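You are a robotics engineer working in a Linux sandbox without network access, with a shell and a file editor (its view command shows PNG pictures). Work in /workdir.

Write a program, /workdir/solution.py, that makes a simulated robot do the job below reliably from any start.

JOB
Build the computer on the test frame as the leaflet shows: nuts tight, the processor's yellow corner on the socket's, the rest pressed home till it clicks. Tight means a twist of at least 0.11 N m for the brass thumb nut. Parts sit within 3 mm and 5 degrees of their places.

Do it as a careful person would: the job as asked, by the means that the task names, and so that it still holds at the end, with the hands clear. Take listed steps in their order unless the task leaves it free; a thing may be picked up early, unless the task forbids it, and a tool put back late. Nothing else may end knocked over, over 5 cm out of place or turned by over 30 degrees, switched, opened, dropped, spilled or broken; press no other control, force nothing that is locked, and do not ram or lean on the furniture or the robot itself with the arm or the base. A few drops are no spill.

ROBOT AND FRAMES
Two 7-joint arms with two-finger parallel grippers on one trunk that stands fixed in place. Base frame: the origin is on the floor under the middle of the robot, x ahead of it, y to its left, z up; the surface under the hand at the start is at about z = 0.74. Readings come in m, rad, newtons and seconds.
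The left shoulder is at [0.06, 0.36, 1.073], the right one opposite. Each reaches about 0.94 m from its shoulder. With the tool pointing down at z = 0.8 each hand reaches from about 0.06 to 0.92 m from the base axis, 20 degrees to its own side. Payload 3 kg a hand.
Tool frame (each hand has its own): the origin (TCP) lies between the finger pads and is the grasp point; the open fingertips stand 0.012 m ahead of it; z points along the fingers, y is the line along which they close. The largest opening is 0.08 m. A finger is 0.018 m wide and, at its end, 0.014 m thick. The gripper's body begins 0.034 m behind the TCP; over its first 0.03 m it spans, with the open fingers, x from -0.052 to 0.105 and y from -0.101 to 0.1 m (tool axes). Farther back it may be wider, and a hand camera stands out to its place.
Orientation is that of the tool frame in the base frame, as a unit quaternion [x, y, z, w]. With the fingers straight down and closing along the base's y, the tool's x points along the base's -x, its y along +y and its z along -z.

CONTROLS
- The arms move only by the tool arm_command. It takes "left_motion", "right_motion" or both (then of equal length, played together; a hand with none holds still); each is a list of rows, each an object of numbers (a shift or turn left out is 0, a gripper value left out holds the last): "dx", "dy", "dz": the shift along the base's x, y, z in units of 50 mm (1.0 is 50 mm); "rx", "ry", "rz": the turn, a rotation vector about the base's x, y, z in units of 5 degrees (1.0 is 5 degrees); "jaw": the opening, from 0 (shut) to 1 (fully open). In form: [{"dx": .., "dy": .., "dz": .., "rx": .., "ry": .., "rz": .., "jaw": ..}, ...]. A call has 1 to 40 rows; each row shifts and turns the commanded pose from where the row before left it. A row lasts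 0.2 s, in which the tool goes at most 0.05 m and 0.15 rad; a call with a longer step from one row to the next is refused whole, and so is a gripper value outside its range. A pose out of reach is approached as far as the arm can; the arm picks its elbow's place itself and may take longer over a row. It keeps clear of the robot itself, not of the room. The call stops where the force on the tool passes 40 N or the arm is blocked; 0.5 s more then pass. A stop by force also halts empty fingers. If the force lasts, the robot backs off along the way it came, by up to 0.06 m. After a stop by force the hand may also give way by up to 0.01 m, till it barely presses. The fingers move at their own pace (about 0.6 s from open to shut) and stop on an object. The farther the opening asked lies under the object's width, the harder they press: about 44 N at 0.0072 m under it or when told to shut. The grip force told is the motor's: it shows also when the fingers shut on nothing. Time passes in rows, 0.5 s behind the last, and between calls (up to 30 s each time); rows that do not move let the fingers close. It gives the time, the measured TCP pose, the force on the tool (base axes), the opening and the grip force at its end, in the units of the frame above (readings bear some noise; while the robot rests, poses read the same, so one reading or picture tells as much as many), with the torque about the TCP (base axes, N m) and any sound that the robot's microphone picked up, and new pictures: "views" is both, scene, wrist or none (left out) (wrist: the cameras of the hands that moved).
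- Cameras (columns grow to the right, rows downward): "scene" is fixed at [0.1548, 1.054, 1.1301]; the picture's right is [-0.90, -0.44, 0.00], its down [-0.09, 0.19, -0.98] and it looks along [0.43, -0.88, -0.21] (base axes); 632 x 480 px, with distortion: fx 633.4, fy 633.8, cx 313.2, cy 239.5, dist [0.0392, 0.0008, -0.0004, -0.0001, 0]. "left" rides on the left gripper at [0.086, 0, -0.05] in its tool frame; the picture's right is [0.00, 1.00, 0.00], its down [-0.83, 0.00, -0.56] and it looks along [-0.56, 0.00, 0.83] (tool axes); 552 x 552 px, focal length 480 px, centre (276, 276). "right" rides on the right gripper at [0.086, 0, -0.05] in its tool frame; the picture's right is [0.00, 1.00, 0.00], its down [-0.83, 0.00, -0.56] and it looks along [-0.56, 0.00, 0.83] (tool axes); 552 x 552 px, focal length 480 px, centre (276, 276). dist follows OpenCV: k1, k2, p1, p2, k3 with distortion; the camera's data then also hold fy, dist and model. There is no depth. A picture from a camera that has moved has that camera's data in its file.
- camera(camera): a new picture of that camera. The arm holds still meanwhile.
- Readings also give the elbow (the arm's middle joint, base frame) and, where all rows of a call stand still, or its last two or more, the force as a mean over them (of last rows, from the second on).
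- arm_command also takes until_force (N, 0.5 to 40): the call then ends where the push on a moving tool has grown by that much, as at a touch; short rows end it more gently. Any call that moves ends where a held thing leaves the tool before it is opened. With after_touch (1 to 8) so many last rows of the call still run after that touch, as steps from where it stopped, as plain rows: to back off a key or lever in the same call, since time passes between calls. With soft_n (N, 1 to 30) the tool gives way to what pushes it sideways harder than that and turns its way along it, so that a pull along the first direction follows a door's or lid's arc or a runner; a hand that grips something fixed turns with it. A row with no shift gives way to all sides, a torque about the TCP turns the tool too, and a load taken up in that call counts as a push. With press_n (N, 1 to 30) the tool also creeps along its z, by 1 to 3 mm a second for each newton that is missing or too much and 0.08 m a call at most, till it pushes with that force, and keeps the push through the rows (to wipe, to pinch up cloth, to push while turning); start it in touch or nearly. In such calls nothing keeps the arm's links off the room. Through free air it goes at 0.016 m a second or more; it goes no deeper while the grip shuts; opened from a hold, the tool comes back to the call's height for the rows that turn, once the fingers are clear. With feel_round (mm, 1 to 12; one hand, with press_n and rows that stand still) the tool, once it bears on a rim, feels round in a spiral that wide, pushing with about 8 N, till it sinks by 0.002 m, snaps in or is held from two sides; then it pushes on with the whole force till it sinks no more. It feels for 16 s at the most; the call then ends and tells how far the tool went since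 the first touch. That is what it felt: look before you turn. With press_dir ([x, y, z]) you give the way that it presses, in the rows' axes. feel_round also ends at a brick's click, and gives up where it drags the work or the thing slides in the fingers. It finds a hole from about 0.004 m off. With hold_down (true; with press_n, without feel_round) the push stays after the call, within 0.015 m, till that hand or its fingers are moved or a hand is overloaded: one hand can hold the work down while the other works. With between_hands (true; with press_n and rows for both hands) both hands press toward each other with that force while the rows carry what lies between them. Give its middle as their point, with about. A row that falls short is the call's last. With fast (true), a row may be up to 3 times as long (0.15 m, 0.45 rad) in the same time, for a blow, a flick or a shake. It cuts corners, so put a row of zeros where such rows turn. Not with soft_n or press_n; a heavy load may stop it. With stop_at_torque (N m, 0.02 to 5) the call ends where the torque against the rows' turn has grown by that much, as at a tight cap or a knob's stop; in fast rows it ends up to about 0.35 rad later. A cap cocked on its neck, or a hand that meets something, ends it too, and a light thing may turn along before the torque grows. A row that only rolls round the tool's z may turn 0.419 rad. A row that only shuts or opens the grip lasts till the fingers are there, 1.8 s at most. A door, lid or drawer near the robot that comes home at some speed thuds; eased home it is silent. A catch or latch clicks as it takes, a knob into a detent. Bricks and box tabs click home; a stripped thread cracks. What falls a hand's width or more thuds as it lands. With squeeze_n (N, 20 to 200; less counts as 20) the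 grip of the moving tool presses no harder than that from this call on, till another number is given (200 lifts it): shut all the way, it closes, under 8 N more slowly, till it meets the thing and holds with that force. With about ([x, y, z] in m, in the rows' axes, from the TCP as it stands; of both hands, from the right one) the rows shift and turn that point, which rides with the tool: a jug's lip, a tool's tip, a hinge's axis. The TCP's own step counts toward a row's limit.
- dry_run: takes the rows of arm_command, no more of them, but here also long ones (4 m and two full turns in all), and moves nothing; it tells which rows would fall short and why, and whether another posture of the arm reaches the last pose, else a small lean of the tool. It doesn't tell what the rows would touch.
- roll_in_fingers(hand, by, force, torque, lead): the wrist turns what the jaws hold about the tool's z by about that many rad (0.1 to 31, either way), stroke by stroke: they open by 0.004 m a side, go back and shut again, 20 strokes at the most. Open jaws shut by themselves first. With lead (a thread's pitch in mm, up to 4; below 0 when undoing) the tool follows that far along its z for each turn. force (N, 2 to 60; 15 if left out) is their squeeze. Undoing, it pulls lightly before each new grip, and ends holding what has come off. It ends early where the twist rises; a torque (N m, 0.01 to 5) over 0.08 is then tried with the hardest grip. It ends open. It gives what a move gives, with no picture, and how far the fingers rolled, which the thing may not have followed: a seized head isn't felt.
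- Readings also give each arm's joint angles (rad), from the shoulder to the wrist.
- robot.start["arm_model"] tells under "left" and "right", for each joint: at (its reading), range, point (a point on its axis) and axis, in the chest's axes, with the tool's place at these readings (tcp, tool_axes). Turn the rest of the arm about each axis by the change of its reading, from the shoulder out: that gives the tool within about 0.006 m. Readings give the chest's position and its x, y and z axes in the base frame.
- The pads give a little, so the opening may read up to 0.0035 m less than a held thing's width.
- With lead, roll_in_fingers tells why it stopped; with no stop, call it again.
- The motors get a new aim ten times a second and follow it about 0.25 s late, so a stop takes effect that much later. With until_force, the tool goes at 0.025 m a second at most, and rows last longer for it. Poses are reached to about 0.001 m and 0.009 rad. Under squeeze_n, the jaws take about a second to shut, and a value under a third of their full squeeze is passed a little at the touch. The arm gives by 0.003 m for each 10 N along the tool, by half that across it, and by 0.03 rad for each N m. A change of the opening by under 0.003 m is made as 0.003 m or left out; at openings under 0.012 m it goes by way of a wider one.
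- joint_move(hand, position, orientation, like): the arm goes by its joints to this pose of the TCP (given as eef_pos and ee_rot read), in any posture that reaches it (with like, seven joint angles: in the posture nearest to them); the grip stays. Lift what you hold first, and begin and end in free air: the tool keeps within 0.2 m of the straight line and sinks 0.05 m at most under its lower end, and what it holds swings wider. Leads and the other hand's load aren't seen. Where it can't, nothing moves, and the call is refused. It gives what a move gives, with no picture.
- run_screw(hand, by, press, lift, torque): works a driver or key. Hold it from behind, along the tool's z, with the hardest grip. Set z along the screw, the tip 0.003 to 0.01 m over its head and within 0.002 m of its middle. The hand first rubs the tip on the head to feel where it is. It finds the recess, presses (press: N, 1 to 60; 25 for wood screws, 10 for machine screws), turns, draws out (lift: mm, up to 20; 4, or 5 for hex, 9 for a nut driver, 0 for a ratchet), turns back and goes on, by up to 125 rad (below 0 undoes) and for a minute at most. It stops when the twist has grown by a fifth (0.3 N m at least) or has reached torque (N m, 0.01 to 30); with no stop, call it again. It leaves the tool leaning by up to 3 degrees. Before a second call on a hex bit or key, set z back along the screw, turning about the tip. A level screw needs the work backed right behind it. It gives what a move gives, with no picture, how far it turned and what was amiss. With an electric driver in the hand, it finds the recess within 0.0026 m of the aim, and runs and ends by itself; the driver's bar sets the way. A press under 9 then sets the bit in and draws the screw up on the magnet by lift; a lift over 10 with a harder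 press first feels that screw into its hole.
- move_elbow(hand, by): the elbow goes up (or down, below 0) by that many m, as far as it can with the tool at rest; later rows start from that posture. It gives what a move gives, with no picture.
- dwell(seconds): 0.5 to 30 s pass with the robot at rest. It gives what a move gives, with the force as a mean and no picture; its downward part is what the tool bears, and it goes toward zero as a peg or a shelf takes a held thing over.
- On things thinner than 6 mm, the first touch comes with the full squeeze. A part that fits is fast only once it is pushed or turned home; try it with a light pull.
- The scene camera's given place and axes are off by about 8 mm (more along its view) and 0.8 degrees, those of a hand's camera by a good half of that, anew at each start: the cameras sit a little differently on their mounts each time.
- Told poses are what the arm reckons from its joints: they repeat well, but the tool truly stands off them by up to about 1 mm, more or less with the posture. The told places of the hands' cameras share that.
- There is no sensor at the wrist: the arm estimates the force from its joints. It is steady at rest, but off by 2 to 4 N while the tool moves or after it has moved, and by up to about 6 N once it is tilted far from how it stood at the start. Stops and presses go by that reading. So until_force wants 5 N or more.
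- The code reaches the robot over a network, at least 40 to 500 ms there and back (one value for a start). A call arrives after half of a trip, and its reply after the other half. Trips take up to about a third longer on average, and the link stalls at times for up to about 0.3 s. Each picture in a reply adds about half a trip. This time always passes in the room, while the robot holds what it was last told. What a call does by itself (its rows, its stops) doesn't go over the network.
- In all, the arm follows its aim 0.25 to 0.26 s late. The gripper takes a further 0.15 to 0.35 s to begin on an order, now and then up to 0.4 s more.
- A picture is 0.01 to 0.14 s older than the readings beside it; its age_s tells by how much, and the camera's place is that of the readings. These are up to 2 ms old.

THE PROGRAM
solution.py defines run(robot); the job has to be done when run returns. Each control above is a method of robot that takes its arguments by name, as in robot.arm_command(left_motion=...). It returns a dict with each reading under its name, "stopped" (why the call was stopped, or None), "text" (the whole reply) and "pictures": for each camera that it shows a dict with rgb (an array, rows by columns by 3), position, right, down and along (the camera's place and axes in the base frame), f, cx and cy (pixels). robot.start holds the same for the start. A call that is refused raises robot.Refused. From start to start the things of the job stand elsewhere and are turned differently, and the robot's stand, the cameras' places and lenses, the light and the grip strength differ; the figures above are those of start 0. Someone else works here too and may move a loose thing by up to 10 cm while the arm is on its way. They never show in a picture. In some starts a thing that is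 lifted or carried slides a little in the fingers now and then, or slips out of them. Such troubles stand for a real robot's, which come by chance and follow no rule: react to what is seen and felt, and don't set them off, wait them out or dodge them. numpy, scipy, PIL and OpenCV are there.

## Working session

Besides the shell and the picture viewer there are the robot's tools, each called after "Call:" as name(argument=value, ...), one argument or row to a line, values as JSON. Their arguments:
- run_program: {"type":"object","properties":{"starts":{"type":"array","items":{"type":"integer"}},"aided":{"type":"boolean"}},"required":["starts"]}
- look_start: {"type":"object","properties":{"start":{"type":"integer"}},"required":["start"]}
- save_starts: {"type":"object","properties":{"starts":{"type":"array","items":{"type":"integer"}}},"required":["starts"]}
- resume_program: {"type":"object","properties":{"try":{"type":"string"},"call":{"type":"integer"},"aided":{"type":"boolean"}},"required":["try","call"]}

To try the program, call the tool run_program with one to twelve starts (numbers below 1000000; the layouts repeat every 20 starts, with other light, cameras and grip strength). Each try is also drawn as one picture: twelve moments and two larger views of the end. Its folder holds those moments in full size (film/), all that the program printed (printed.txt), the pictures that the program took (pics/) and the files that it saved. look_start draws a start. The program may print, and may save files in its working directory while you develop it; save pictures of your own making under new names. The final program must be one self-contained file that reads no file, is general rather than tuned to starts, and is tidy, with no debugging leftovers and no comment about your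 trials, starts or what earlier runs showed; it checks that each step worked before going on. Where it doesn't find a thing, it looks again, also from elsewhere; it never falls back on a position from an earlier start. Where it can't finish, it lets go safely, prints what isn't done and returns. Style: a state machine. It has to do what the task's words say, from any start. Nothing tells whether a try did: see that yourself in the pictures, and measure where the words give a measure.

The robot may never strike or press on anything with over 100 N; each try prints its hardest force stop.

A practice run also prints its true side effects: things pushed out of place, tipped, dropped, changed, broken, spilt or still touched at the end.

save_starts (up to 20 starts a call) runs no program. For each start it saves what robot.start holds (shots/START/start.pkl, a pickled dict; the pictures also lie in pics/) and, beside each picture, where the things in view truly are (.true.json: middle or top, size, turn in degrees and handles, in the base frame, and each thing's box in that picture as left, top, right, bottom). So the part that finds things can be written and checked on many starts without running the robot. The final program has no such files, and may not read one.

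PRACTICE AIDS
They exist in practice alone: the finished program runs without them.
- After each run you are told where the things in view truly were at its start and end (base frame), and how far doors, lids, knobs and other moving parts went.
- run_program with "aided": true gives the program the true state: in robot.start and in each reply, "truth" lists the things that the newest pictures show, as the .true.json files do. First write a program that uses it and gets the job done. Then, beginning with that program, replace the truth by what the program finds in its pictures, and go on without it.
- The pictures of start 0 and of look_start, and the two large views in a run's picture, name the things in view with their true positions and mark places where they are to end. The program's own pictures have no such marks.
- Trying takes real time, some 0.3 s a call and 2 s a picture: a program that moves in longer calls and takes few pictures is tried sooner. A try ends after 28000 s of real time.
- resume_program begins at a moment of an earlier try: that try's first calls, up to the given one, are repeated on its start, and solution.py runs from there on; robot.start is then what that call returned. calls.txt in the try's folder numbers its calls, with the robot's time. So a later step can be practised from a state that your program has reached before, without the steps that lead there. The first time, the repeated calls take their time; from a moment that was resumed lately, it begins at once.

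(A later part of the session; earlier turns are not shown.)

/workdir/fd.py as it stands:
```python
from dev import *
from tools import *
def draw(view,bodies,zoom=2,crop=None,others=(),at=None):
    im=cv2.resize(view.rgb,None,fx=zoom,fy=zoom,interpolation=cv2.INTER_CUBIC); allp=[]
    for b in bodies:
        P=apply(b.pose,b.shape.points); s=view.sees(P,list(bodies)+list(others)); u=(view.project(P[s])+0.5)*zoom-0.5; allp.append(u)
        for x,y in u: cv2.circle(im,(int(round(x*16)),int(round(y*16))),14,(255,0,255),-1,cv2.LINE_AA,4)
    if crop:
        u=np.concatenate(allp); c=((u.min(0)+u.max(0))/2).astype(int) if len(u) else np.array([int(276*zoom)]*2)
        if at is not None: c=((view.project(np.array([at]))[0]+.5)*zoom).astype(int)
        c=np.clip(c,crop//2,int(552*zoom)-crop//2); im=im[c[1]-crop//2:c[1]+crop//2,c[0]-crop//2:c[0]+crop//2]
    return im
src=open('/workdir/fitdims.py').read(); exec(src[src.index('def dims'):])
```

```bash
cd /workdir; cat src/30_vision.py; cat live.py dev.py ed.py stub_*.py
```

```text
# ---------------------------------------------------------------- vision

MOUNT_SPREAD = spread(3, 3, 3, 0.4, 0.4, 0.4)
POSTURE_SPREAD = spread(0.3, 0.3, 0.3, 0.04, 0.04, 0.04)
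RESTING = spread(30, 30, 0.5, 0.3, 0.3, 30)
STANDING = spread(30, 30, 1, 0.1, 0.1, 30)
UNTILTED = spread(30, 30, 30, 0.2, 0.2, 30)
FREE = spread(30, 30, 30, 30, 30, 30)
ROUND = spread(30, 30, 30, 30, 30, 0.1)
CLAMPED = spread(0.4, 0.3, 3, 0.3, 3, 0.5)
SLIDING = spread(0.1, 0.1, 3, 0.1, 0.1, 0.1)
RECOGNISED = 0.3
LIKELY, SURE = 0.2, 0.36
FACING_ROBOT = -90.0
SLANTS = 8
HUES = {Colour.RED: (0, 17, 0.35), Colour.ORANGE: (23, 14, 0.4), Colour.YELLOW: (53, 14, 0.35), Colour.METAL: (42, 24, 0.2),
        Colour.BEIGE: (38, 14, 0.18), Colour.GREEN: (132, 42, 0.15), Colour.PURPLE: (270, 30, 0.2)}


def finger_boxes(opening):
    half = opening / 2 / MM
    boxes = []
    for side in (-1, 1):
        boxes += [box(0, side * (half + 7), 19, 15, -10, 13), box(0, side * (half + 14), 23, 27, -40, -6)]
    return np.array(boxes) * MM


def sample(image, pixels):
    flat = pixels.reshape(-1, pixels.shape[-2], 2).astype(np.float32)
    values = cv2.remap(image, flat, None, cv2.INTER_LINEAR, borderMode=cv2.BORDER_CONSTANT)
    return values.reshape(pixels.shape[:-1] + image.shape[2:])


class Mount:
    """A hand's camera: its lens, how it is told to sit on the tool, and how far that is off."""

    def __init__(self, picture, tool):
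        axes = np.array([picture["right"], picture["down"], picture["along"]]).T
        self.told = inverse(tool) @ pose(picture["position"], Rotation.from_matrix(axes).as_matrix())
        self.error = np.eye(4)
        self.focal, self.centre = picture["f"], np.array([picture["cx"], picture["cy"]]) - 0.5
        self.size = np.array(np.shape(picture["rgb"])[1::-1])


class Sight:
    """What a hand's camera can see from a tool pose."""

    def __init__(self, tool, mount, opening, load=None):
        self.tool, self.told = tool, tool @ mount.told
        self.mount, self.fingers, self.load = mount, finger_boxes(opening), load

    @property
    def eye(self):
        return self.told @ self.mount.error

    def pixels(self, local):
        return local[..., :2] / np.maximum(local[..., 2:], 0.01) * self.mount.focal + self.mount.centre

    def project(self, points):
        return self.pixels(apply(inverse(self.eye), points))

    def frames(self, points):
        pixels = self.project(points)
        return ((pixels > 4) & (pixels < self.mount.size - 5)).all(-1)

    def sees(self, points, bodies=()):
        """Which of these points are in the picture, and not behind the fingers, their load or the bodies."""
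        seen, eye = self.frames(points), self.eye[:3, 3]
        for solids, place in [(self.fingers, self.tool)] + [(b.shape.solids, b.pose) for b in (self.load, *bodies) if b]:
            back = inverse(place)
            seen[seen] = ~hidden(apply(back, points[seen]), apply(back, eye), solids)
        return seen


class View(Sight):
    """One picture of a hand's camera, with its gradients."""

    def __init__(self, picture, tool, mount, opening):
        super().__init__(tool, mount, opening)
        self.rgb = np.asarray(picture["rgb"])
        self.smooth = smooth = cv2.GaussianBlur(self.rgb.astype(np.float32), (0, 0), 0.8)
        light = cv2.GaussianBlur(smooth.mean(2), (0, 0), 4)[..., None] + 40
        self.gx = cv2.Sobel(smooth, -1, 1, 0, scale=1 / 8) / light
        self.gy = cv2.Sobel(smooth, -1, 0, 1, scale=1 / 8) / light
        self.tensor = np.dstack([(a * b).sum(2) for a, b in ((self.gx, self.gx), (self.gx, self.gy), (self.gy, self.gy))])

    @cached_property
    def colours(self):
        """For each colour, how well each pixel has it."""
        hue, saturation, value = cv2.split(cv2.cvtColor(self.smooth / 255, cv2.COLOR_RGB2HSV))
        tint, maps = saturation - 0.03 / (value + 0.01), {}
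        for colour, (middle, half, least) in HUES.items():
            maps[colour] = np.clip((half - np.abs(wrap(hue - middle))) / 6 + 0.5, 0, 1) * np.clip((saturation - least) / 0.1 + 0.5, 0, 1)
        maps[Colour.METAL] = np.maximum(maps[Colour.METAL], value > 0.9)
        maps[Colour.GREY] = np.clip(3 - tint / 0.08 - 1.4 * maps[Colour.GREEN], 0, 1)
        return maps

    def edges(self):
        """For each pixel: its ray, the direction across its edge, and that edge's strength."""
        xx, xy, yy = cv2.split(self.tensor)
        angle = np.arctan2(2 * xy, xx - yy) / 2
        rays = (np.dstack(np.meshgrid(*map(np.arange, self.mount.size))) - self.mount.centre) / self.mount.focal
        return rays, np.dstack([np.cos(angle), np.sin(angle)]), np.sqrt(np.hypot(2 * xy, xx - yy))

    @cached_property
    def slants(self):
        """For each compass direction, how well each pixel shows an edge that runs so on a level surface."""
        rays, across, strength = self.edges()
        normals = np.dstack([across, -(across * rays).sum(2)]) @ self.eye[:2, :3].T
        compass = np.arctan2(normals[..., 1], normals[..., 0]).astype(np.float32)
        strength = strength ** 2 / (self.tensor[..., 0] + self.tensor[..., 2] + 0.04 ** 2)
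        return [strength * np.maximum(np.cos(2 * (compass - np.pi * k / SLANTS)), 0) ** 2 for k in range(SLANTS)]

    def likeness(self, body):
        """The body's shape, with the edges that this picture shows on it in place of its own."""
        rays, across, strength = self.edges()
        ridges = cv2.Canny(*cv2.split((across * strength[..., None] * 10000).astype(np.int16)), 400, 700, L2gradient=True) > 0
        eye = inverse(body.pose) @ self.eye
        rays = np.c_[rays[ridges], np.ones(ridges.sum())] @ eye[:3, :3].T
        depths = distances(eye[:3, 3], rays, body.shape.solids, 0.7 * MM)
        points = eye[:3, 3] + rays * np.minimum(depths, 1)[:, None]
        kept = np.flatnonzero((depths < 1) & self.sees(apply(body.pose, points)))
        kept = kept[::len(kept) // 400 + 1]
        shape = copy(body.shape)
        shape.points, shape.tangents = points[kept], across[ridges][kept] @ [-eye[:3, 1], eye[:3, 0]]
        return shape


def find_edges(view, eye, body, seen, reach):
    """For the body's seen edge points: how far off the picture's nearest strong edge lies."""
    world = apply(body.pose, body.shape.points[seen])
    local = apply(inverse(eye), world)
    at = view.pixels(local)
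    along = view.pixels(local + body.shape.tangents[seen] @ body.pose[:3, :3].T @ eye[:3, :3] * 1e-4) - at
    along /= np.linalg.norm(along, axis=1, keepdims=True) + 1e-12
    normal = np.c_[-along[:, 1], along[:, 0]]
    steps = np.arange(-reach - 0.5, reach + 0.6, 0.5)
    across = 0
    for slide in (-1.5, 0, 1.5):
        spots = (at + slide * along)[:, None] + steps[:, None] * normal[:, None]
        across = across + sample(view.gx, spots) * normal[:, None, :1] + sample(view.gy, spots) * normal[:, None, 1:]
    strength = np.linalg.norm(across, axis=2) / 3
    middle, before, after = strength[:, 1:-1], strength[:, :-2], strength[:, 2:]
    peaks = middle * (middle >= before) * (middle > after) * np.exp(-0.5 * (steps[1:-1] / reach) ** 2)
    best, rows = peaks.argmax(1), np.arange(len(at))
    m, b, a = middle[rows, best], before[rows, best], after[rows, best]
    shift = steps[1:-1][best] + 0.25 * np.clip((a - b) / np.maximum(2 * m - a - b, 1e-9), -1, 1)
    weight = (peaks[rows, best] > 0) * m ** 2 / (m ** 2 + 0.04 ** 2)
    pull = np.c_[normal, -(normal * local[:, :2]).sum(1) / local[:, 2]] * view.mount.focal / local[:, 2:]
    return world, local, pull, shift, weight


def adjust(bodies, views, spreads, others=(), axes=np.eye(3), reaches=(4, 3, 2, 1.5, 1.5), calibrate=False):
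    """Moves the bodies, and with calibrate the camera's mount, till the edges lie on the pictures'.

    The last view's told pose counts as true; the farther another is from it, the more it may be off.
    """
    mount, starts = views[0].mount, [body.pose for body in bodies]
    slack = np.zeros((len(views), 6))
    first_view = 6 + 6 * len(bodies)
    size = first_view + 6 * len(views)
    both = np.kron(np.eye(2), axes)
    prior = np.zeros((size, size))
    prior[:6, :6] = np.diag((MOUNT_SPREAD * (1 if calibrate else 1e-4)) ** -2)
    for i, sigma in enumerate(spreads):
        prior[6 + 6 * i:12 + 6 * i, 6 + 6 * i:12 + 6 * i] = both @ np.diag(sigma ** -2) @ both.T
    ways = [np.linalg.norm(difference(view.tool, views[-1].tool) * [1, 1, 1, 0.1, 0.1, 0.1]) for view in views]
    prior[first_view:, first_view:] = np.diag(np.outer(np.clip(np.array(ways) / 0.1, 1e-3, 1.3), POSTURE_SPREAD).ravel() ** -2)
    everything = list(bodies) + list(others)
    seen = [[view.sees(b.points, everything) for b in bodies] for view in views]
    for reach in reaches:
        state = np.r_[difference(mount.error, np.eye(4)) * calibrate,
                      np.ravel([difference(b.pose, s) for b, s in zip(bodies, starts)]), slack.ravel()]
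        matrix, vector = prior.copy(), -prior @ state
        agreed, counted = np.zeros((2, len(bodies), len(views)))
        for v, view in enumerate(views):
            eye = view.eye @ nudged(np.eye(4), slack[v])
            for i, body in enumerate(bodies):
                if seen[v][i].sum() < 4:
                    continue
                world, local, pull, shift, weight = find_edges(view, eye, body, seen[v][i], reach)
                weight = weight / (1 + (shift / (0.45 * reach)) ** 2) ** 2
                outer = pull @ eye[:3, :3].T
                by_eye = -np.c_[pull, np.cross(local, pull)]
                jacobian = np.c_[by_eye, outer, np.cross(world - body.pose[:3, 3], outer), by_eye]
                columns = np.r_[0:6, 6 + 6 * i:12 + 6 * i, first_view + 6 * v:first_view + 6 * v + 6]
                matrix[np.ix_(columns, columns)] += jacobian.T @ (jacobian * weight[:, None])
                vector[columns] += jacobian.T @ (weight * shift)
                agreed[i, v], counted[i, v] = weight.sum(), len(weight)
        step = np.linalg.solve(matrix, vector)
        if calibrate:
            mount.error = nudged(mount.error, step[:6])
        for i, body in enumerate(bodies):
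            body.pose = nudged(body.pose, step[6 + 6 * i:12 + 6 * i])
            body.support = agreed[i].sum() / max(counted[i].sum(), 10)
            body.evidence = agreed[i].sum()
            body.weakest = (agreed[i] / np.maximum(counted[i], 10)).min()
        slack += step[first_view:].reshape(-1, 6)
    return slack


def sliding(direction, millimetres):
    return [np.r_[direction / np.linalg.norm(direction) * millimetres * MM, 0, 0, 0]]


def turning(axis, degrees, lever=np.zeros(3)):
    return [np.r_[np.cross(axis, lever), axis] * np.radians(degrees)]


def level(millimetres, degrees):
    """The ways in which a thing can move on a level surface."""
    return sliding(np.eye(3)[0], millimetres) + sliding(np.eye(3)[1], millimetres) + turning(UP, degrees)


def edge_scores(body, view, twists, others=(), limit=260):
    """How well the body's edges meet the picture's after each of the twists."""
    seen = np.flatnonzero(view.sees(body.points, [body, *others]))
    if len(seen) < 8:
        return np.zeros(len(twists))
    seen = seen[np.linspace(0, len(seen) - 1, min(limit, len(seen))).astype(int)]
    back = inverse(view.eye)
    arms = body.shape.points[seen] @ body.pose[:3, :3].T
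    local = apply(back, arms + body.pose[:3, 3])
    along = view.pixels(local + body.shape.tangents[seen] @ (back @ body.pose)[:3, :3].T * 1e-4) - view.pixels(local)
    along = (along / (np.linalg.norm(along, axis=1, keepdims=True) + 1e-12)).astype(np.float32)
    scores = []
    for part in np.array_split(twists, len(twists) // 2000 + 1):
        moved = arms @ (back[:3, :3] @ spin(part[:, 3:])).transpose(0, 2, 1)
        spots = view.pixels(moved + apply(back, part[:, :3] + body.pose[:3, 3])[:, None])
        xx, xy, yy = np.moveaxis(sample(view.tensor, spots), -1, 0)
        across = xx * along[:, 1] ** 2 - 2 * xy * along[:, 0] * along[:, 1] + yy * along[:, 0] ** 2
        scores.append((across ** 2 / ((xx + yy + 0.04 ** 2) * (xx + yy) + 1e-12)).mean(1))
    return np.concatenate(scores)


def search(body, views, ranges, sigma, others=(), axes=np.eye(3), tries=3):
    """Finds the body within the ranges (twists, either way) of where it is believed to be, and fits it there."""
    counts = []
    for twist in ranges:
        moved = apply(nudged(body.pose, twist), body.shape.points)
        shifts = [np.linalg.norm(view.project(moved) - view.project(body.points), axis=1) for view in views]
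        counts.append(int(np.clip(np.median(shifts, axis=1).max() / 1.7 + 0.7, 0, 60)))
    ticks = np.stack(np.meshgrid(*[np.arange(-n, n + 1) for n in counts]), -1).reshape(-1, len(ranges))
    twists = ticks / np.maximum(counts, 1) @ np.array(ranges)
    scores = sum(edge_scores(body, view, twists, others) for view in views)
    picks = []
    for _ in range(tries):
        picks.append(scores.argmax())
        scores[np.linalg.norm(ticks - ticks[picks[-1]], axis=1) < 2.5] = 0
    fits = [Body(body.shape, nudged(body.pose, twist)) for twist in [np.zeros(6), *twists[picks]]]
    for fit in fits:
        adjust([fit], views, [sigma], others, axes, reaches=(3, 2, 1.5, 1.5))
    best = max(fits, key=lambda fit: fit.support)
    body.pose, body.support, body.weakest, body.evidence = best.pose, best.support, best.weakest, best.evidence
    return body.support


def outshines(body, rival, view):
    """Whether a body meets the picture clearly better than its rival, on the edges where the two differ."""
    seen = view.sees(body.points, [body]) & view.sees(rival.points, [rival])
    if seen.sum() < 4:
        return False
    (there, _, pull, *ours), (here, _, _, *theirs) = (find_edges(view, view.eye, b, seen, 1.5) for b in (body, rival))
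    differ = np.abs(((there - here) @ view.eye[:3, :3] * pull).sum(1)) > 1.5
    gain, loss = (weight / (1 + (shift / 0.7) ** 2) ** 2 for shift, weight in (ours, theirs))
    return (gain - loss)[differ].sum() > 0.2 * differ.sum() + 2


def slid(body, view):
    """The held body where it is now, if it has clearly slid or swung in the fingers; else where it was."""
    axes, best = view.tool[:3, :3], Body(body.shape, body.pose)
    drop, drift = sliding(axes[:, 2], 12), sliding(axes[:, 0], 8)
    swing = turning(axes[:, 1], 15, body.pose[:3, 3] - view.tool[:3, 3])
    for ranges, sigma in ((drop, SLIDING), (drop + swing, CLAMPED), (drop + drift, CLAMPED)):
        fit = Body(body.shape, body.pose)
        best.support = max(best.support, search(fit, [view], ranges, sigma, axes=axes))
        if outshines(fit, best, view):
            best = fit
    return best


def calibrate(body, views):
    """Works out how the camera sits on the hand from several pictures of a resting body."""
    mount, marks, seen = views[0].mount, body.shape.points[::7], []
    for view in views:
        fit, ray = Body(body.shape, body.pose), body.middle - view.eye[:3, 3]
        if np.linalg.norm(ray) > 0.19:
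            search(fit, [view], level(14, 1.5) + sliding(ray, 14), FREE)
            adjust([fit], [view], [FREE])
        if fit.support > 0.42:
            visible = marks[view.sees(apply(fit.pose, marks))]
            seen.append((view, visible, view.project(apply(fit.pose, visible))))

    def misfit(values):
        error, place = nudged(np.eye(4), values[:6]), nudged(body.pose, values[6:])
        return np.concatenate([values[:6] / MOUNT_SPREAD] + [
            (view.pixels(apply(inverse(view.told @ error) @ place, points)) - pixels).ravel() / 3
            for view, points, pixels in seen])

    if len(seen) < 4:
        return False
    values = least_squares(misfit, np.zeros(12), x_scale=0.001, loss="soft_l1").x
    mount.error, body.pose = nudged(np.eye(4), values[:6]), nudged(body.pose, values[6:])
    adjust([body], views, [FREE], calibrate=True)
    return body.support > 0.45
"""Development harness: the program of src/ with logging, and optionally the practice aid as its finder."""
import dev, traceback, time
from dev import *
G=dev.__dict__
NAMES={'test frame':'test frame','mainboard':'mainboard','thumb nut':'brass thumb nut','processor':'processor','chipset cooler':'copper chipset cooler','heat sink':'processor heat sink','fan':'processor fan','power module':'yellow power module','memory module':'red memory module','graphics card':'purple graphics card','mainboard tray':'black mainboard tray','component tray':'beige component tray','leaflet':'computer leaflet'}
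R=[None]; J=[None]
def log(*a): R[0].log(*a)
def truth_poses(kind,truth):
    out=[]
    for t in truth or []:
        if t['name']!=NAMES[kind.name]: continue
        c=np.array(t['centre']); lo,hi=kind.shape.solids[:,0].min(0),kind.shape.solids[:,1].max(0); mid=(lo+hi)/2
        if kind is LEAFLET:
            Rm=turn('z',t['yaw']); out.append([pose(np.r_[c[:2],.74]+Rm@[0,-.0965,0]+Rm@turn('x',63.2)@[0,.1485,0],Rm@turn('x',63.2))]); continue
        if t['tilt']<30: Rs=[turn('z',t['yaw'])]
        else: Rs=[turn('z',t['yaw']+k)@ON_SIDE for k in(0,90,180,270)]
        Ts=[pose(c-Rm@mid,Rm) for Rm in Rs]
        if kind in FURNITURE:
            for T in Ts: T[2,3]=.74
        out.append(Ts)
    return out
def aided_detect(kind,view,table,others):
    found=[]
    for Ts in truth_poses(kind,R[0].truth):
        fits=[Thing(kind,T) for T in Ts]
        if any(getattr(o,'kind',0) is kind and np.linalg.norm(o.middle-fits[0].middle)<.015 for o in others): continue
        if len(fits)>1 or kind not in FURNITURE:
            for f in fits: follow(f,view,others)
        found.append(max(fits,key=lambda f:f.score)); found[-1].score=.9
    return found
def nm(b): return getattr(getattr(b,'kind',None),'name','') or next((k.name for k in PARTS+FURNITURE if k.shape is b.shape),'base')
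def harness(aided=False,before=None,verbose=1):
    if aided: G['detect']=aided_detect
    det=G['detect']
    def detect(kind,view,*a,**k):
        t=time.time(); f=det(kind,view,*a,**k); log('    detect',kind.name,[(fmt(b.pose),round(float(b.score),2)) for b in sorted(f,key=lambda b:-b.score)[:5]],f'{time.time()-t:.1f}s'); return f
    G['detect']=detect
    srch=G['search']
    def search(body,views,*a,**k):
        p=body.pose; t=time.time(); s=srch(body,views,*a,**k); who=sys._getframe(1).f_code.co_name
        if who=='locate_base': who=sys._getframe(2).f_code.co_name
        if who not in('follow','calibrate','detect','slid') or s<.3 and sys._getframe(2).f_code.co_name=='take_stock': log(f'    {who} {nm(body)} {len(views)}v {s:.2f}{f"/{body.weakest:.2f}" if len(views)>1 else ""} @ {fmt(body.pose)} d {fd(difference(body.pose,p))} {time.time()-t:.1f}s')
        return s
    G['search']=search
    cal=G['calibrate']
    def calibrate(body,views,*a,**k):
        ok=cal(body,views,*a,**k); log('    calibrated',ok,len(views),round(body.support,2),fmt(body.pose),'mount',fd(difference(views[0].mount.error,np.eye(4)))); return ok
    G['calibrate']=calibrate
    def wrapm(cls,name,pre=None,post=None):
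        fn=getattr(cls,name)
        def w(self,*a,**k):
            if pre: pre(self,*a,**k)
            try: out=fn(self,*a,**k)
            except Trouble as e:
                if name.upper() in State.__members__: log('!! TROUBLE',name,e)
                raise
            if post: post(self,out,*a,**k)
            return out
        setattr(cls,name,w)
    def pre(name):
        def f(j):
            R[0].tag=f"{name}:{j.todo[0][0].name if j.todo else ''}"; log('==',R[0].tag,f'try {j.attempts} real {time.time()-T0:.0f} call {R[0].n}')
            if name in('find','pick','insert','screw','push','hand_over','survey','inspect'): checkpoint(j,name)
        return f
    def rel(j,out=None,*a):
        if j.part is not None: log('    on seat',j.part.kind.name,fmt(inverse(j.seat)@j.part.pose),round(float(j.part.support),2))
    for st in State:
        if st is not State.END: wrapm(Job,st.name.lower(),pre(st.name.lower()),rel if st is State.INSPECT else None)
    def opt(o): return f'{o.cost:.2f} {o.arm.side} hold {fmt(o.hold.pose@pose(rotation=DOWN))} open {o.opening*1e3:.1f} yaw {tool_yaw(o.place@o.hold.pose):.0f}' if o.cost<np.inf else 'none'
    wrapm(Bench,'plan',post=lambda b,out,*a:log('    plan',' | '.join(map(opt,out))))
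    wrapm(Arm,'press',post=lambda a,out,*x,**k:rel(J[0]))
    wrapm(Arm,'settle',post=lambda a,out,goal,*x:log('    settled',fd(difference(goal,a.pose))))
    wrapm(Job,'grasp',post=lambda j,out,o:log('    grip',fd(difference(o.arm.grip@o.hold.pose,np.eye(4))),len(o.arm.likeness.points)))
    wrapm(Job,'watch_load',post=lambda j,out,a:log('    held',fd(difference(a.grip@a.hold.pose,np.eye(4))),round(float(out.load.support),2)))
    wrapm(Job,'free_arc',post=lambda j,out,*a:log('    arc',out))
    T0=time.time()
    def checkpoint(j,name):
        import io
        kinds={id(k):('K',i) for i,k in enumerate(PARTS+FURNITURE)}
        class P(pickle.Pickler):
            def persistent_id(s,o): return ('R',0) if o is R[0] else kinds.get(id(o))
        f=open(f'ck{R[0].n+R[0].base:04d}.pkl','wb'); pics=[a.picture for a in j.bench.arms]
        for a in j.bench.arms: a.picture=None
        bv=j.base_views
        if name!='insert': j.base_views=[]
        P(f).dump((j,name)); f.close(); j.base_views=bv
        for a,p in zip(j.bench.arms,pics): a.picture=p
    globals()["checkpoint_fn"]=checkpoint
    def run(robot,resume=None):
        r=R[0]=Rec(robot); log('BEGIN',time.strftime('%X')); r.strict=False; r.base=0; r.truth=robot.start.get('truth')
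        try:
            if resume:
                class U(pickle.Unpickler):
                    def persistent_load(s,p): return r if p[0]=='R' else (PARTS+FURNITURE)[p[1]]
                path=glob.glob(f'/workdir/runs/{resume[0]:03d}_*/ck{resume[1]:04d}.pkl')[0]; r.base=resume[1]
                j,name=U(open(path,'rb')).load(); J[0]=j
                if before: name=before(j) or name
                first=[State[name.upper()]]; survey=Job.survey
                Job.survey=lambda s:first.pop() if first else survey(s)
            else:
                j=J[0]=Job(r)
                if before: before(j)
            j.run()
        except SystemError as e: log('ABORT',e)
        except Exception: log(traceback.format_exc())
        finally: r.save(); log('END',f'real {time.time()-T0:.0f}')
    return run
import pickle, sys, glob, time, re
for f in sorted(glob.glob('/workdir/src/*.py')):
    exec(compile(open(f).read(),f,'exec'))
Colour._missing_=classmethod(lambda c,v:c.PURPLE)
class Rec:
    """Development only: logs every call and keeps the pictures."""
    def __init__(s,robot):
        s._r=robot; s.start=robot.start; s.Refused=robot.Refused; s.shots=[]; s.f=open('log.txt','w'); s.n=0; s.tag=''; s.strict=True; s.h='left'; s.w={h:robot.start.get(h+'_grip_width') for h in('left','right')}
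    def log(s,*a): print(*a,file=s.f,flush=True)
    def __getattr__(s,name):
        fn=getattr(s._r,name)
        def call(**k):
            try: rep=fn(**k)
            except s._r.Refused as e:
                s.log('REFUSED',name,str(e)[:300]); raise
            s.n+=1
            for h in s.w: s.w[h]=rep.get(h+'_grip_width',s.w[h])
            h=k.get('hand') or k.get('camera') or ('left' if 'left_motion' in k else 'right' if 'right_motion' in k else s.h); s.h=h
            opts={a:(b if not a.endswith('motion') else len(b)) for a,b in k.items() if a not in('hand','camera')}
            if name=='move_elbow': s.log('    elbow',rep[h+'_elbow'],rep[h+'_joint angles'])
            ex=[l[:260] for l in rep['text'].split('\n') if not l.startswith(('left_','right_','chest','time','left joints','right joints','pictures','truth','stops so far'))]
            if 'truth' in rep: s.truth=rep['truth']
            if name=='camera': s.log(f'#{s.n} camera {h}')
            elif k.get('views')=='wrist':
                p=dict(rep['pictures'][h]); p.update(hand=h,width=s.w[h],tag=s.tag,truth=rep.get('truth'),call=s.n,tool=pose(rep[h+'_eef_pos'],Rotation.from_quat(rep[h+'_ee_rot']).as_matrix())); s.shots.append(p)
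                s.log(f'#{s.n} shot {len(s.shots)-1} {h} {s.tag}')
            elif name=='dry_run': s.log(f'#{s.n} dry',rep['text'][:160].replace('\n',' | '))
            else:
                R=Rotation.from_quat(rep[h+'_ee_rot']).as_matrix()@DOWN
                e=Rotation.from_matrix(R).as_euler('ZYX',degrees=True)
                s.log(f"#{s.n} t={rep['time']:.0f} {h[0]} {name[:4]} {' '.join(f'{a[-6:]}={b:.3g}' if isinstance(b,float) else f'{a[-6:]}={b}' for a,b in opts.items())} | {' '.join(f'{x*1e3:.1f}' for x in rep[h+'_eef_pos'])} ypr {e[0]:.1f} {e[1]:.1f} {e[2]:.1f} F {rep[h+'_force']} T {rep[h+'_wrist_torque']} w {rep[h+'_grip_width']*1e3:.1f}/{rep[h+'_grip_force']:.0f}",*ex)
            if s.strict and 'passed its limit' in rep['text']: raise SystemError('force stop')
            return rep
        return call
    def save(s): pickle.dump(s.shots,open('shots.pkl','wb'))
def fmt(T): return ' '.join(f'{x*1e3:.2f}' for x in T[:3,3])+' / '+' '.join(f'{x:.2f}' for x in Rotation.from_matrix(T[:3,:3]).as_euler('ZYX',degrees=True))
def fd(t): return ' '.join(f'{x*1e3:.2f}' for x in t[:3])+' / '+' '.join(f'{x:.2f}' for x in np.degrees(t[3:]))
def main(fn):
    def run(robot):
        r=Rec(robot)
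        try: fn(r)
        except SystemError as e: r.log('ABORT',e)
        finally: r.save()
    return run

def views_of(S,mount): return [View(s,s['tool'],mount,s['width']) for s in S]
def shots(run): return pickle.load(open(glob.glob(f'/workdir/runs/{run:03d}_*')[0]+'/shots.pkl','rb'))
import warnings; warnings.filterwarnings('ignore',message='Gimbal')
def load_ck(run,call=None,start='*'):
    class U(pickle.Unpickler):
        def persistent_load(s,p): return None if p[0]=='R' else (PARTS+FURNITURE)[p[1]]
    path=sorted(glob.glob(f'/workdir/runs/{run:03d}_start{start}/ck{"*" if call is None else f"{call:04d}"}.pkl'))[-1]
    return U(open(path,'rb')).load()[0]
def run_views(run,start='*'):
    j=load_ck(run,None,start); M={a.side:a.mount for a in j.bench.arms}; S=shots(run) if start=='*' else shots_of(run,start)
    return S,(lambda i:View(S[i],S[i]['tool'],M[S[i]['hand']],S[i]['width'])),j
def shots_of(run,start): return pickle.load(open(f'/workdir/runs/{run:03d}_start{start}/shots.pkl','rb'))
import glob
def _file(a):
    fs=[f for f in sorted(glob.glob('/workdir/src/*.py')) for _ in range(open(f).read().count(a))]
    assert len(fs)==1,(a,fs); return fs[0]
def sub(p,*pairs):
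    for a,b in zip(pairs[::2],pairs[1::2]):
        f=_file(a) if p.isdigit() else p; s=open(f).read(); assert s.count(a)==1,(f,a); open(f,'w').write(s.replace(a,b))
def between(p,a,b,new):
    p=_file(a) if p.isdigit() else p
    s=open(p).read(); i=s.index(a); j=s.index(b,i+1) if b else len(s); open(p,'w').write(s[:i]+new+s[j:])
import sys,os,re; sys.path.insert(0,'/workdir')
import live
from live import *
start=int(re.search(r'start(\d+)',os.getcwd())[1]); rng=np.random.default_rng(start)
ins=Job.insert
def drop(j):
    b,arm,part=j.bench,j.arm,j.part; kind=part.kind
    if kind is BOARD: return ins(j)
    goal=raised(j.base.pose@j.on_base@inverse(arm.grip),(kind.rim+45)*MM) if j.plan.seating.arm is arm else pose(j.seat[:3,3]+UP*.08,arm.pose[:3,:3])
    flip=start%2 and kind in(PROCESSOR,FAN,SINK,COOLER) or start%2 and kind is NUT and len(j.todo)%2
    try:
        if flip:
            T=pose([rng.uniform(.5,.6),j.base.pose[1,3]+arm.sign*rng.uniform(.18,.3),.74+.17],facing(90*arm.sign))
            b.travel(arm,T); T=pose(T[:3,3],facing(90*arm.sign,104)); arm.move(T); arm.move(raised(T,-.02))
            arm.load=None; arm.set_jaws(.08); at=arm.pose[:3,3]; arm.move(raised(T,.05)); arm.move(pose(T[:3,3]+UP*.05,facing(90*arm.sign)))
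        else:
            s=rng.uniform(.35,1); T=shifted(goal,(arm.pose[:3,3]-goal[:3,3])*[1,1,0]*(1-s)); b.travel(arm,T)
            arm.load=None; arm.play(arm.path(arm.aim,[shifted(arm.aim,np.r_[rng.normal(size=2)*.02,.0])],.004),jaw=.08); at=arm.pose[:3,3]; arm.move(raised(arm.aim,.08))
    except Trouble as e:
        log('drop trouble',e); arm.load=None; arm.set_jaws(.08); at=arm.pose[:3,3]; arm.move(raised(arm.aim,.08))
    b.forget(part); j.todo.pop(0); j.part=None
    at=np.r_[at[:2],.75]; R[0].tag='far:'+kind.name
    def shoot(target,d,lean):
        for aside,yaw in((0,0),(.2,20),(-.2,-20)):
            T=b.vantage(arm,target,d,yaw,lean-abs(yaw))
            if T is not None: b.travel(arm,T,.08); arm.look()
    shoot(at,.3,30)
    known=[t.middle for t in b.all(kind)]+DONE
    ts=[t for t in R[0].truth if t['name']==NAMES[kind.name] and all(np.linalg.norm(np.array(t['centre'])-k)>.008 for k in known)]
    if ts:
        t=min(ts,key=lambda t:np.linalg.norm(np.array(t['centre'])-at)); c=np.array(t['centre']); DONE.append(c)
        log('DROPPED',kind.name,'from',at,t)
        r=part.radius; o=Thing(LEAFLET,pose(c)); o.kind=Kind('junk',kind.shape); o.shape=Shape([box(0,0,2e3*r,2e3*r,-10,min(1e3*r,25))],rectangle(0,0,9,9,0),grey=dots(box(0,0,1,1,0,0)))
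        b.things.append(o); R[0].tag='near:'+kind.name; shoot(c,.13+1.2*r,25)
    else: log('DROPPED',kind.name,'not seen')
    return State.CHOOSE
DONE=[]
Job.insert=drop; Job.hand_over=drop
run=live.harness(aided=False)
import sys; sys.path.insert(0,'/workdir')
import live
run=live.harness(aided=False)
import sys; sys.path.insert(0,'/workdir')
import live
from dev import *
def before(j): j.todo=[t for t in j.todo if t[0] is not NUT]
run=live.harness(aided=False,before=before)
```

```bash
cd /workdir; cat ttd.py; cat far.txt | cut -c1-200 | tail -45; echo; cat near.txt | cut -c1-200 | tail -45; cat ik.py | head -60; python3 -c "import scipy; print(scipy.__version__)"; pgrep -af python
```

```text
from fd import *
D=pickle.load(open('drops.pkl','rb')); K={k.name:k for k in PARTS+FURNITURE}
sel=eval(sys.argv[1]); ims=[]
def say(ts,c): return ' '.join(f'[{tilt(x.pose):.0f} {np.linalg.norm(apply(x.pose,(x.shape.solids[:,0].min(0)+x.shape.solids[:,1].max(0))/2)-c)*1e3:.0f}mm {x.score:.2f} {x.support:.2f} {x.evidence:.0f}]' for x in ts)
for i in sel:
    d=D[i]; kind=K[d['name']]; c=np.array(d['truth']['centre']); others=[]
    for n,p,s in d['things']:
        t=Thing(K.get(n,BOARD),p); t.shape=copy(t.shape); t.shape.solids=s; others+=[t]*(n!='junk' or d['name']=='thumb nut')
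    far,near=([View(s,s['tool'],d['mount'],s['width']) for s in d[w]] for w in('far','near'))
    t0=time.time(); h=track_down(kind,far,[.743,.767],.15,others); t1=time.time()
    hh=[x for x in h if np.linalg.norm(x.middle-c)<.03]
    ts=track_down(kind,near+far,[d['truth']['foot_top_z'][0]+.003],.03+Body(kind.shape,np.eye(4)).radius*1.5,others,hh); t=ts[0]
    mid=apply(t.pose,(t.shape.solids[:,0].min(0)+t.shape.solids[:,1].max(0))/2); e=np.linalg.norm(mid-c)*1e3; dt=tilt(t.pose)-d['truth']['tilt']
    print(i,d['name'][-6:],d['truth']['tilt'],'ok ' if e<4 and abs(dt)<7 else 'BAD','far',say(h[:1],c),'near',say(ts[:3],c),f'{t1-t0:.0f}+{time.time()-t1:.0f}s',flush=True)
0 mb nut 0 ok  far [91 92mm 0.40 0.40 137] near [1 1mm 0.39 0.39 117] [177 5mm 0.28 0.28 207] [11 2mm 0.33 0.33 102] 16+19s
2 mb nut 0 ok  far [4 2mm 0.44 0.46 71] near [1 1mm 0.45 0.45 137] [177 3mm 0.28 0.28 200] [60 3mm 0.27 0.27 162] 15+19s
4 cessor 0 ok  far [1 1mm 0.61 0.61 340] near [1 3mm 0.66 0.66 737] [2 4mm 0.39 0.39 440] [15 3mm 0.32 0.32 354] 138+59s
6 t sink 10 ok  far [10 1mm 0.53 0.53 266] near [11 1mm 0.49 0.49 477] [90 18mm 0.32 0.32 573] [88 8mm 0.28 0.28 603] 40+41s
8 mb nut 0 ok  far [1 1mm 0.45 0.45 70] near [1 1mm 0.45 0.45 138] [12 1mm 0.38 0.38 111] [177 4mm 0.28 0.28 202] 20+11s
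10 mb nut 180 ok  far [179 2mm 0.51 0.51 195] near [179 2mm 0.47 0.47 352] [1 5mm 0.42 0.43 129] [58 3mm 0.31 0.31 188] 15+14s
12 cessor 180 ok  far [178 1mm 0.55 0.57 207] near [179 1mm 0.50 0.52 387] [179 1mm 0.49 0.52 386] [179 1mm 0.49 0.52 386] 97+34s
14 t sink 88 BAD far [80 4mm 0.33 0.44 442] near [92 6mm 0.34 0.37 732] [79 4mm 0.28 0.38 718] [100 6mm 0.21 0.30 633] 23+29s
16 module 66 ok  far [67 2mm 0.55 0.55 262] near [66 1mm 0.53 0.53 502] [116 10mm 0.41 0.41 415] [117 1mm 0.34 0.42 387] 40+16s
18 mb nut 0 ok  far [2 1mm 0.46 0.46 71] near [1 1mm 0.49 0.50 150] [178 4mm 0.28 0.28 207] [21 3mm 0.32 0.35 108] 8+11s
20 mb nut 180 ok  far [180 1mm 0.47 0.47 181] near [180 1mm 0.42 0.42 316] [0 4mm 0.38 0.39 116] [16 2mm 0.34 0.37 116] 10+10s
22 cessor 163 ok  far [163 0mm 0.55 0.55 197] near [165 1mm 0.43 0.51 299] [165 1mm 0.42 0.50 298] [165 1mm 0.42 0.50 298] 60+29s
24 t sink 88 ok  far [79 5mm 0.37 0.37 373] near [88 1mm 0.51 0.51 1035] [81 4mm 0.40 0.40 754] [92 5mm 0.37 0.37 671] 18+25s
26 module 0 ok  far [0 2mm 0.59 0.64 261] near [1 1mm 0.48 0.53 425] [1 7mm 0.28 0.37 302] [179 10mm 0.25 0.36 377] 40+17s
28 module 74 ok  far [73 2mm 0.45 0.48 515] near [73 2mm 0.38 0.46 976] [74 7mm 0.35 0.42 774] [17 17mm 0.30 0.30 422] 43+30s
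30 mb nut 0 ok  far [3 1mm 0.51 0.51 79] near [1 0mm 0.52 0.52 157] [178 4mm 0.29 0.29 221] [51 5mm 0.25 0.25 149] 8+9s
32 mb nut 90 ok  far [68 181mm 0.40 0.40 123] near [92 1mm 0.41 0.41 306] [122 1mm 0.31 0.31 235] [76 4mm 0.32 0.32 210] 8+9s
34 cessor 8 ok  far [7 1mm 0.72 0.72 398] near [7 1mm 0.66 0.66 738] [11 4mm 0.39 0.41 434] [4 4mm 0.36 0.39 433] 62+23s
36 t sink 18 ok  far [18 1mm 0.54 0.54 286] near [18 2mm 0.51 0.51 512] [78 23mm 0.32 0.32 538] [91 23mm 0.31 0.31 566] 18+18s

30 thumb nut tilt 0 -> 3 err 1.2 score 0.52 sup 0.52/0.50 12s 
31 thumb nut tilt 0 -> 3 err 1.0 score 0.49 sup 0.50/0.44 14s 
32 thumb nut tilt 90 -> 122 err 1.0 score 0.38 sup 0.38/0.35 19s BAD [122 1 0.38 0.38 136] [83 4 0.37 0.37 122] [83 4 0.36 0.36 121] [150 2 0.34 0.34 124] [21 2 0.33 0.33 54]
33 thumb nut tilt 90 -> 88 err 2.6 score 0.43 sup 0.43/0.39 17s 
34 processor tilt 8 -> 7 err 1.3 score 0.72 sup 0.72/0.68 145s 
35 chipset cooler tilt 0 -> 1 err 2.0 score 0.69 sup 0.69/0.55 46s 
36 heat sink tilt 18 -> 18 err 1.4 score 0.54 sup 0.54/0.51 53s 
37 fan tilt 164 -> 16 err 2.1 score 0.67 sup 0.67/0.61 58s BAD [16 1 0.67 0.67 459] [16 1 0.67 0.67 459] [16 1 0.67 0.67 459] [164 1 0.49 0.63 551] [164 1 0.49 0.63 551]

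1 mb nut 90 ok  far [92 1mm 0.39 0.39 130] near [91 1mm 0.32 0.32 224] [65 2mm 0.29 0.29 212] [108 2mm 0.26 0.26 198] 16+20s
3 mb nut 90 ok  far [89 1mm 0.25 0.42 97] near [90 1mm 0.33 0.40 229] [90 4mm 0.24 0.24 132] [89 4mm 0.22 0.28 145] 15+19s
5 cooler 90 BAD far [67 13mm 0.43 0.43 303] near [21 3mm 0.36 0.36 447] [119 0mm 0.37 0.40 352] [119 8mm 0.35 0.36 291] 49+41s
7 fan 0 ok  far [0 2mm 0.64 0.64 423] near [0 2mm 0.65 0.65 851] [180 0mm 0.46 0.46 849] [14 5mm 0.25 0.25 332] 33+35s
9 mb nut 90 ok  far [87 1mm 0.40 0.40 134] near [86 1mm 0.35 0.35 248] [109 3mm 0.31 0.31 219] [59 4mm 0.29 0.29 179] 15+18s
11 mb nut 90 ok  far [92 2mm 0.46 0.47 122] near [87 1mm 0.35 0.35 196] [78 46mm 0.29 0.29 216] [87 6mm 0.31 0.31 153] 14+22s
13 cooler 0 ok  far [1 0mm 0.79 0.79 453] near [1 1mm 0.72 0.72 881] [1 4mm 0.61 0.61 759] [1 4mm 0.60 0.60 741] 61+41s
15 fan 22 ok  far [21 1mm 0.60 0.60 402] near [21 1mm 0.60 0.60 811] [159 1mm 0.44 0.44 845] [19 6mm 0.19 0.19 236] 31+25s
17 module 39 ok  far [38 3mm 0.59 0.59 409] near [38 3mm 0.62 0.62 855] [43 2mm 0.45 0.45 842] [36 36mm 0.42 0.44 550] 56+41s
19 mb nut 90 ok  far [61 4mm 0.39 0.39 118] near [86 1mm 0.36 0.36 244] [60 2mm 0.33 0.33 227] [119 1mm 0.28 0.28 198] 10+13s
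21 mb nut 90 ok  far [91 1mm 0.41 0.41 158] near [91 0mm 0.36 0.36 261] [63 1mm 0.30 0.30 220] [103 2mm 0.30 0.30 208] 10+11s
23 cooler 103 BAD far [107 5mm 0.48 0.48 346] near [90 4mm 0.41 0.41 667] [107 6mm 0.29 0.30 454] [91 6mm 0.29 0.29 446] 29+22s
25 fan 11 ok  far [11 1mm 0.63 0.63 409] near [11 1mm 0.66 0.66 802] [169 1mm 0.47 0.47 822] [3 3mm 0.17 0.18 232] 22+17s
27 module 111 ok  far [112 1mm 0.40 0.50 535] near [110 1mm 0.48 0.53 1173] [109 6mm 0.37 0.47 954] [111 36mm 0.35 0.40 764] 41+31s
29 s card 86 ok  far [85 1mm 0.57 0.64 641] near [86 1mm 0.56 0.59 1254] [86 7mm 0.39 0.41 840] [83 11mm 0.26 0.37 790] 45+41s
31 mb nut 0 ok  far [2 1mm 0.50 0.50 76] near [0 1mm 0.57 0.57 173] [177 3mm 0.25 0.26 186] [52 3mm 0.23 0.24 145] 8+11s
33 mb nut 90 ok  far [88 3mm 0.40 0.40 132] near [90 0mm 0.32 0.33 226] [121 2mm 0.31 0.33 248] [59 1mm 0.31 0.32 229] 9+10s
35 cooler 0 ok  far [6 1mm 0.71 0.71 453] near [1 1mm 0.75 0.75 939] [1 4mm 0.65 0.65 798] [1 5mm 0.64 0.64 803] 26+18s
37 fan 164 BAD far [16 2mm 0.67 0.67 459] near [16 2mm 0.69 0.69 932] [164 0mm 0.57 0.63 1210] [170 4mm 0.21 0.22 400] 20+16s
from dev import *
class Kin:
    def __init__(s,m): s.m={k:np.array(v) for k,v in m.items()}; s.base=np.array([0,0,1.0728])
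    def fk(s,q):
        T=np.eye(4); P=[]
        for a,p,d in zip(s.m['axis'],s.m['point'],q-s.m['at']):
            P.append(apply(T,p)+s.base); R=spin(a/np.linalg.norm(a)*d); T=T@pose(p-R@p,R)
        return shifted(T@pose(s.m['tcp'],s.m['tool_axes'].T),s.base),P
    def ik(s,tool,psi,q0):
        c=tool[:3,3]-.2104*tool[:3,2]; sh=s.m['point'][0]+s.base
        w=c+turn('z',heading(sh-c)+psi)[:,0]*.088
        def f(q):
            T,P=s.fk(q); return np.r_[difference(T,tool)*[1,1,1,.3,.3,.3],(P[4]-w)[:2]]
        r=least_squares(f,q0); return r.x,np.abs(r.fun).max(),s.fk(r.x)[1]
if __name__=='__main__':
    st=pickle.load(open('/workdir/shots/0/start.pkl','rb')); K=Kin(st['arm_model']['right'])
    print(fmt(K.fk(np.array([0.504, -0.154, -0.878, 3.021, -0.496, 0.255, -1.443]))[0]))
    for z in (.765,.81,.9):
      tool=pose([.305,-.466,z],facing(89))
      for sg in (1,-1):
        q=np.array([-.4,-.2,0,3.0,0,.2,-1.5])
        for psi in np.arange(0,121,15)*sg:
            q,e,P=K.ik(tool,psi,q); print(z,psi,np.round(q,2),round(e,4),np.round(P[3],3))
1.16.1
```

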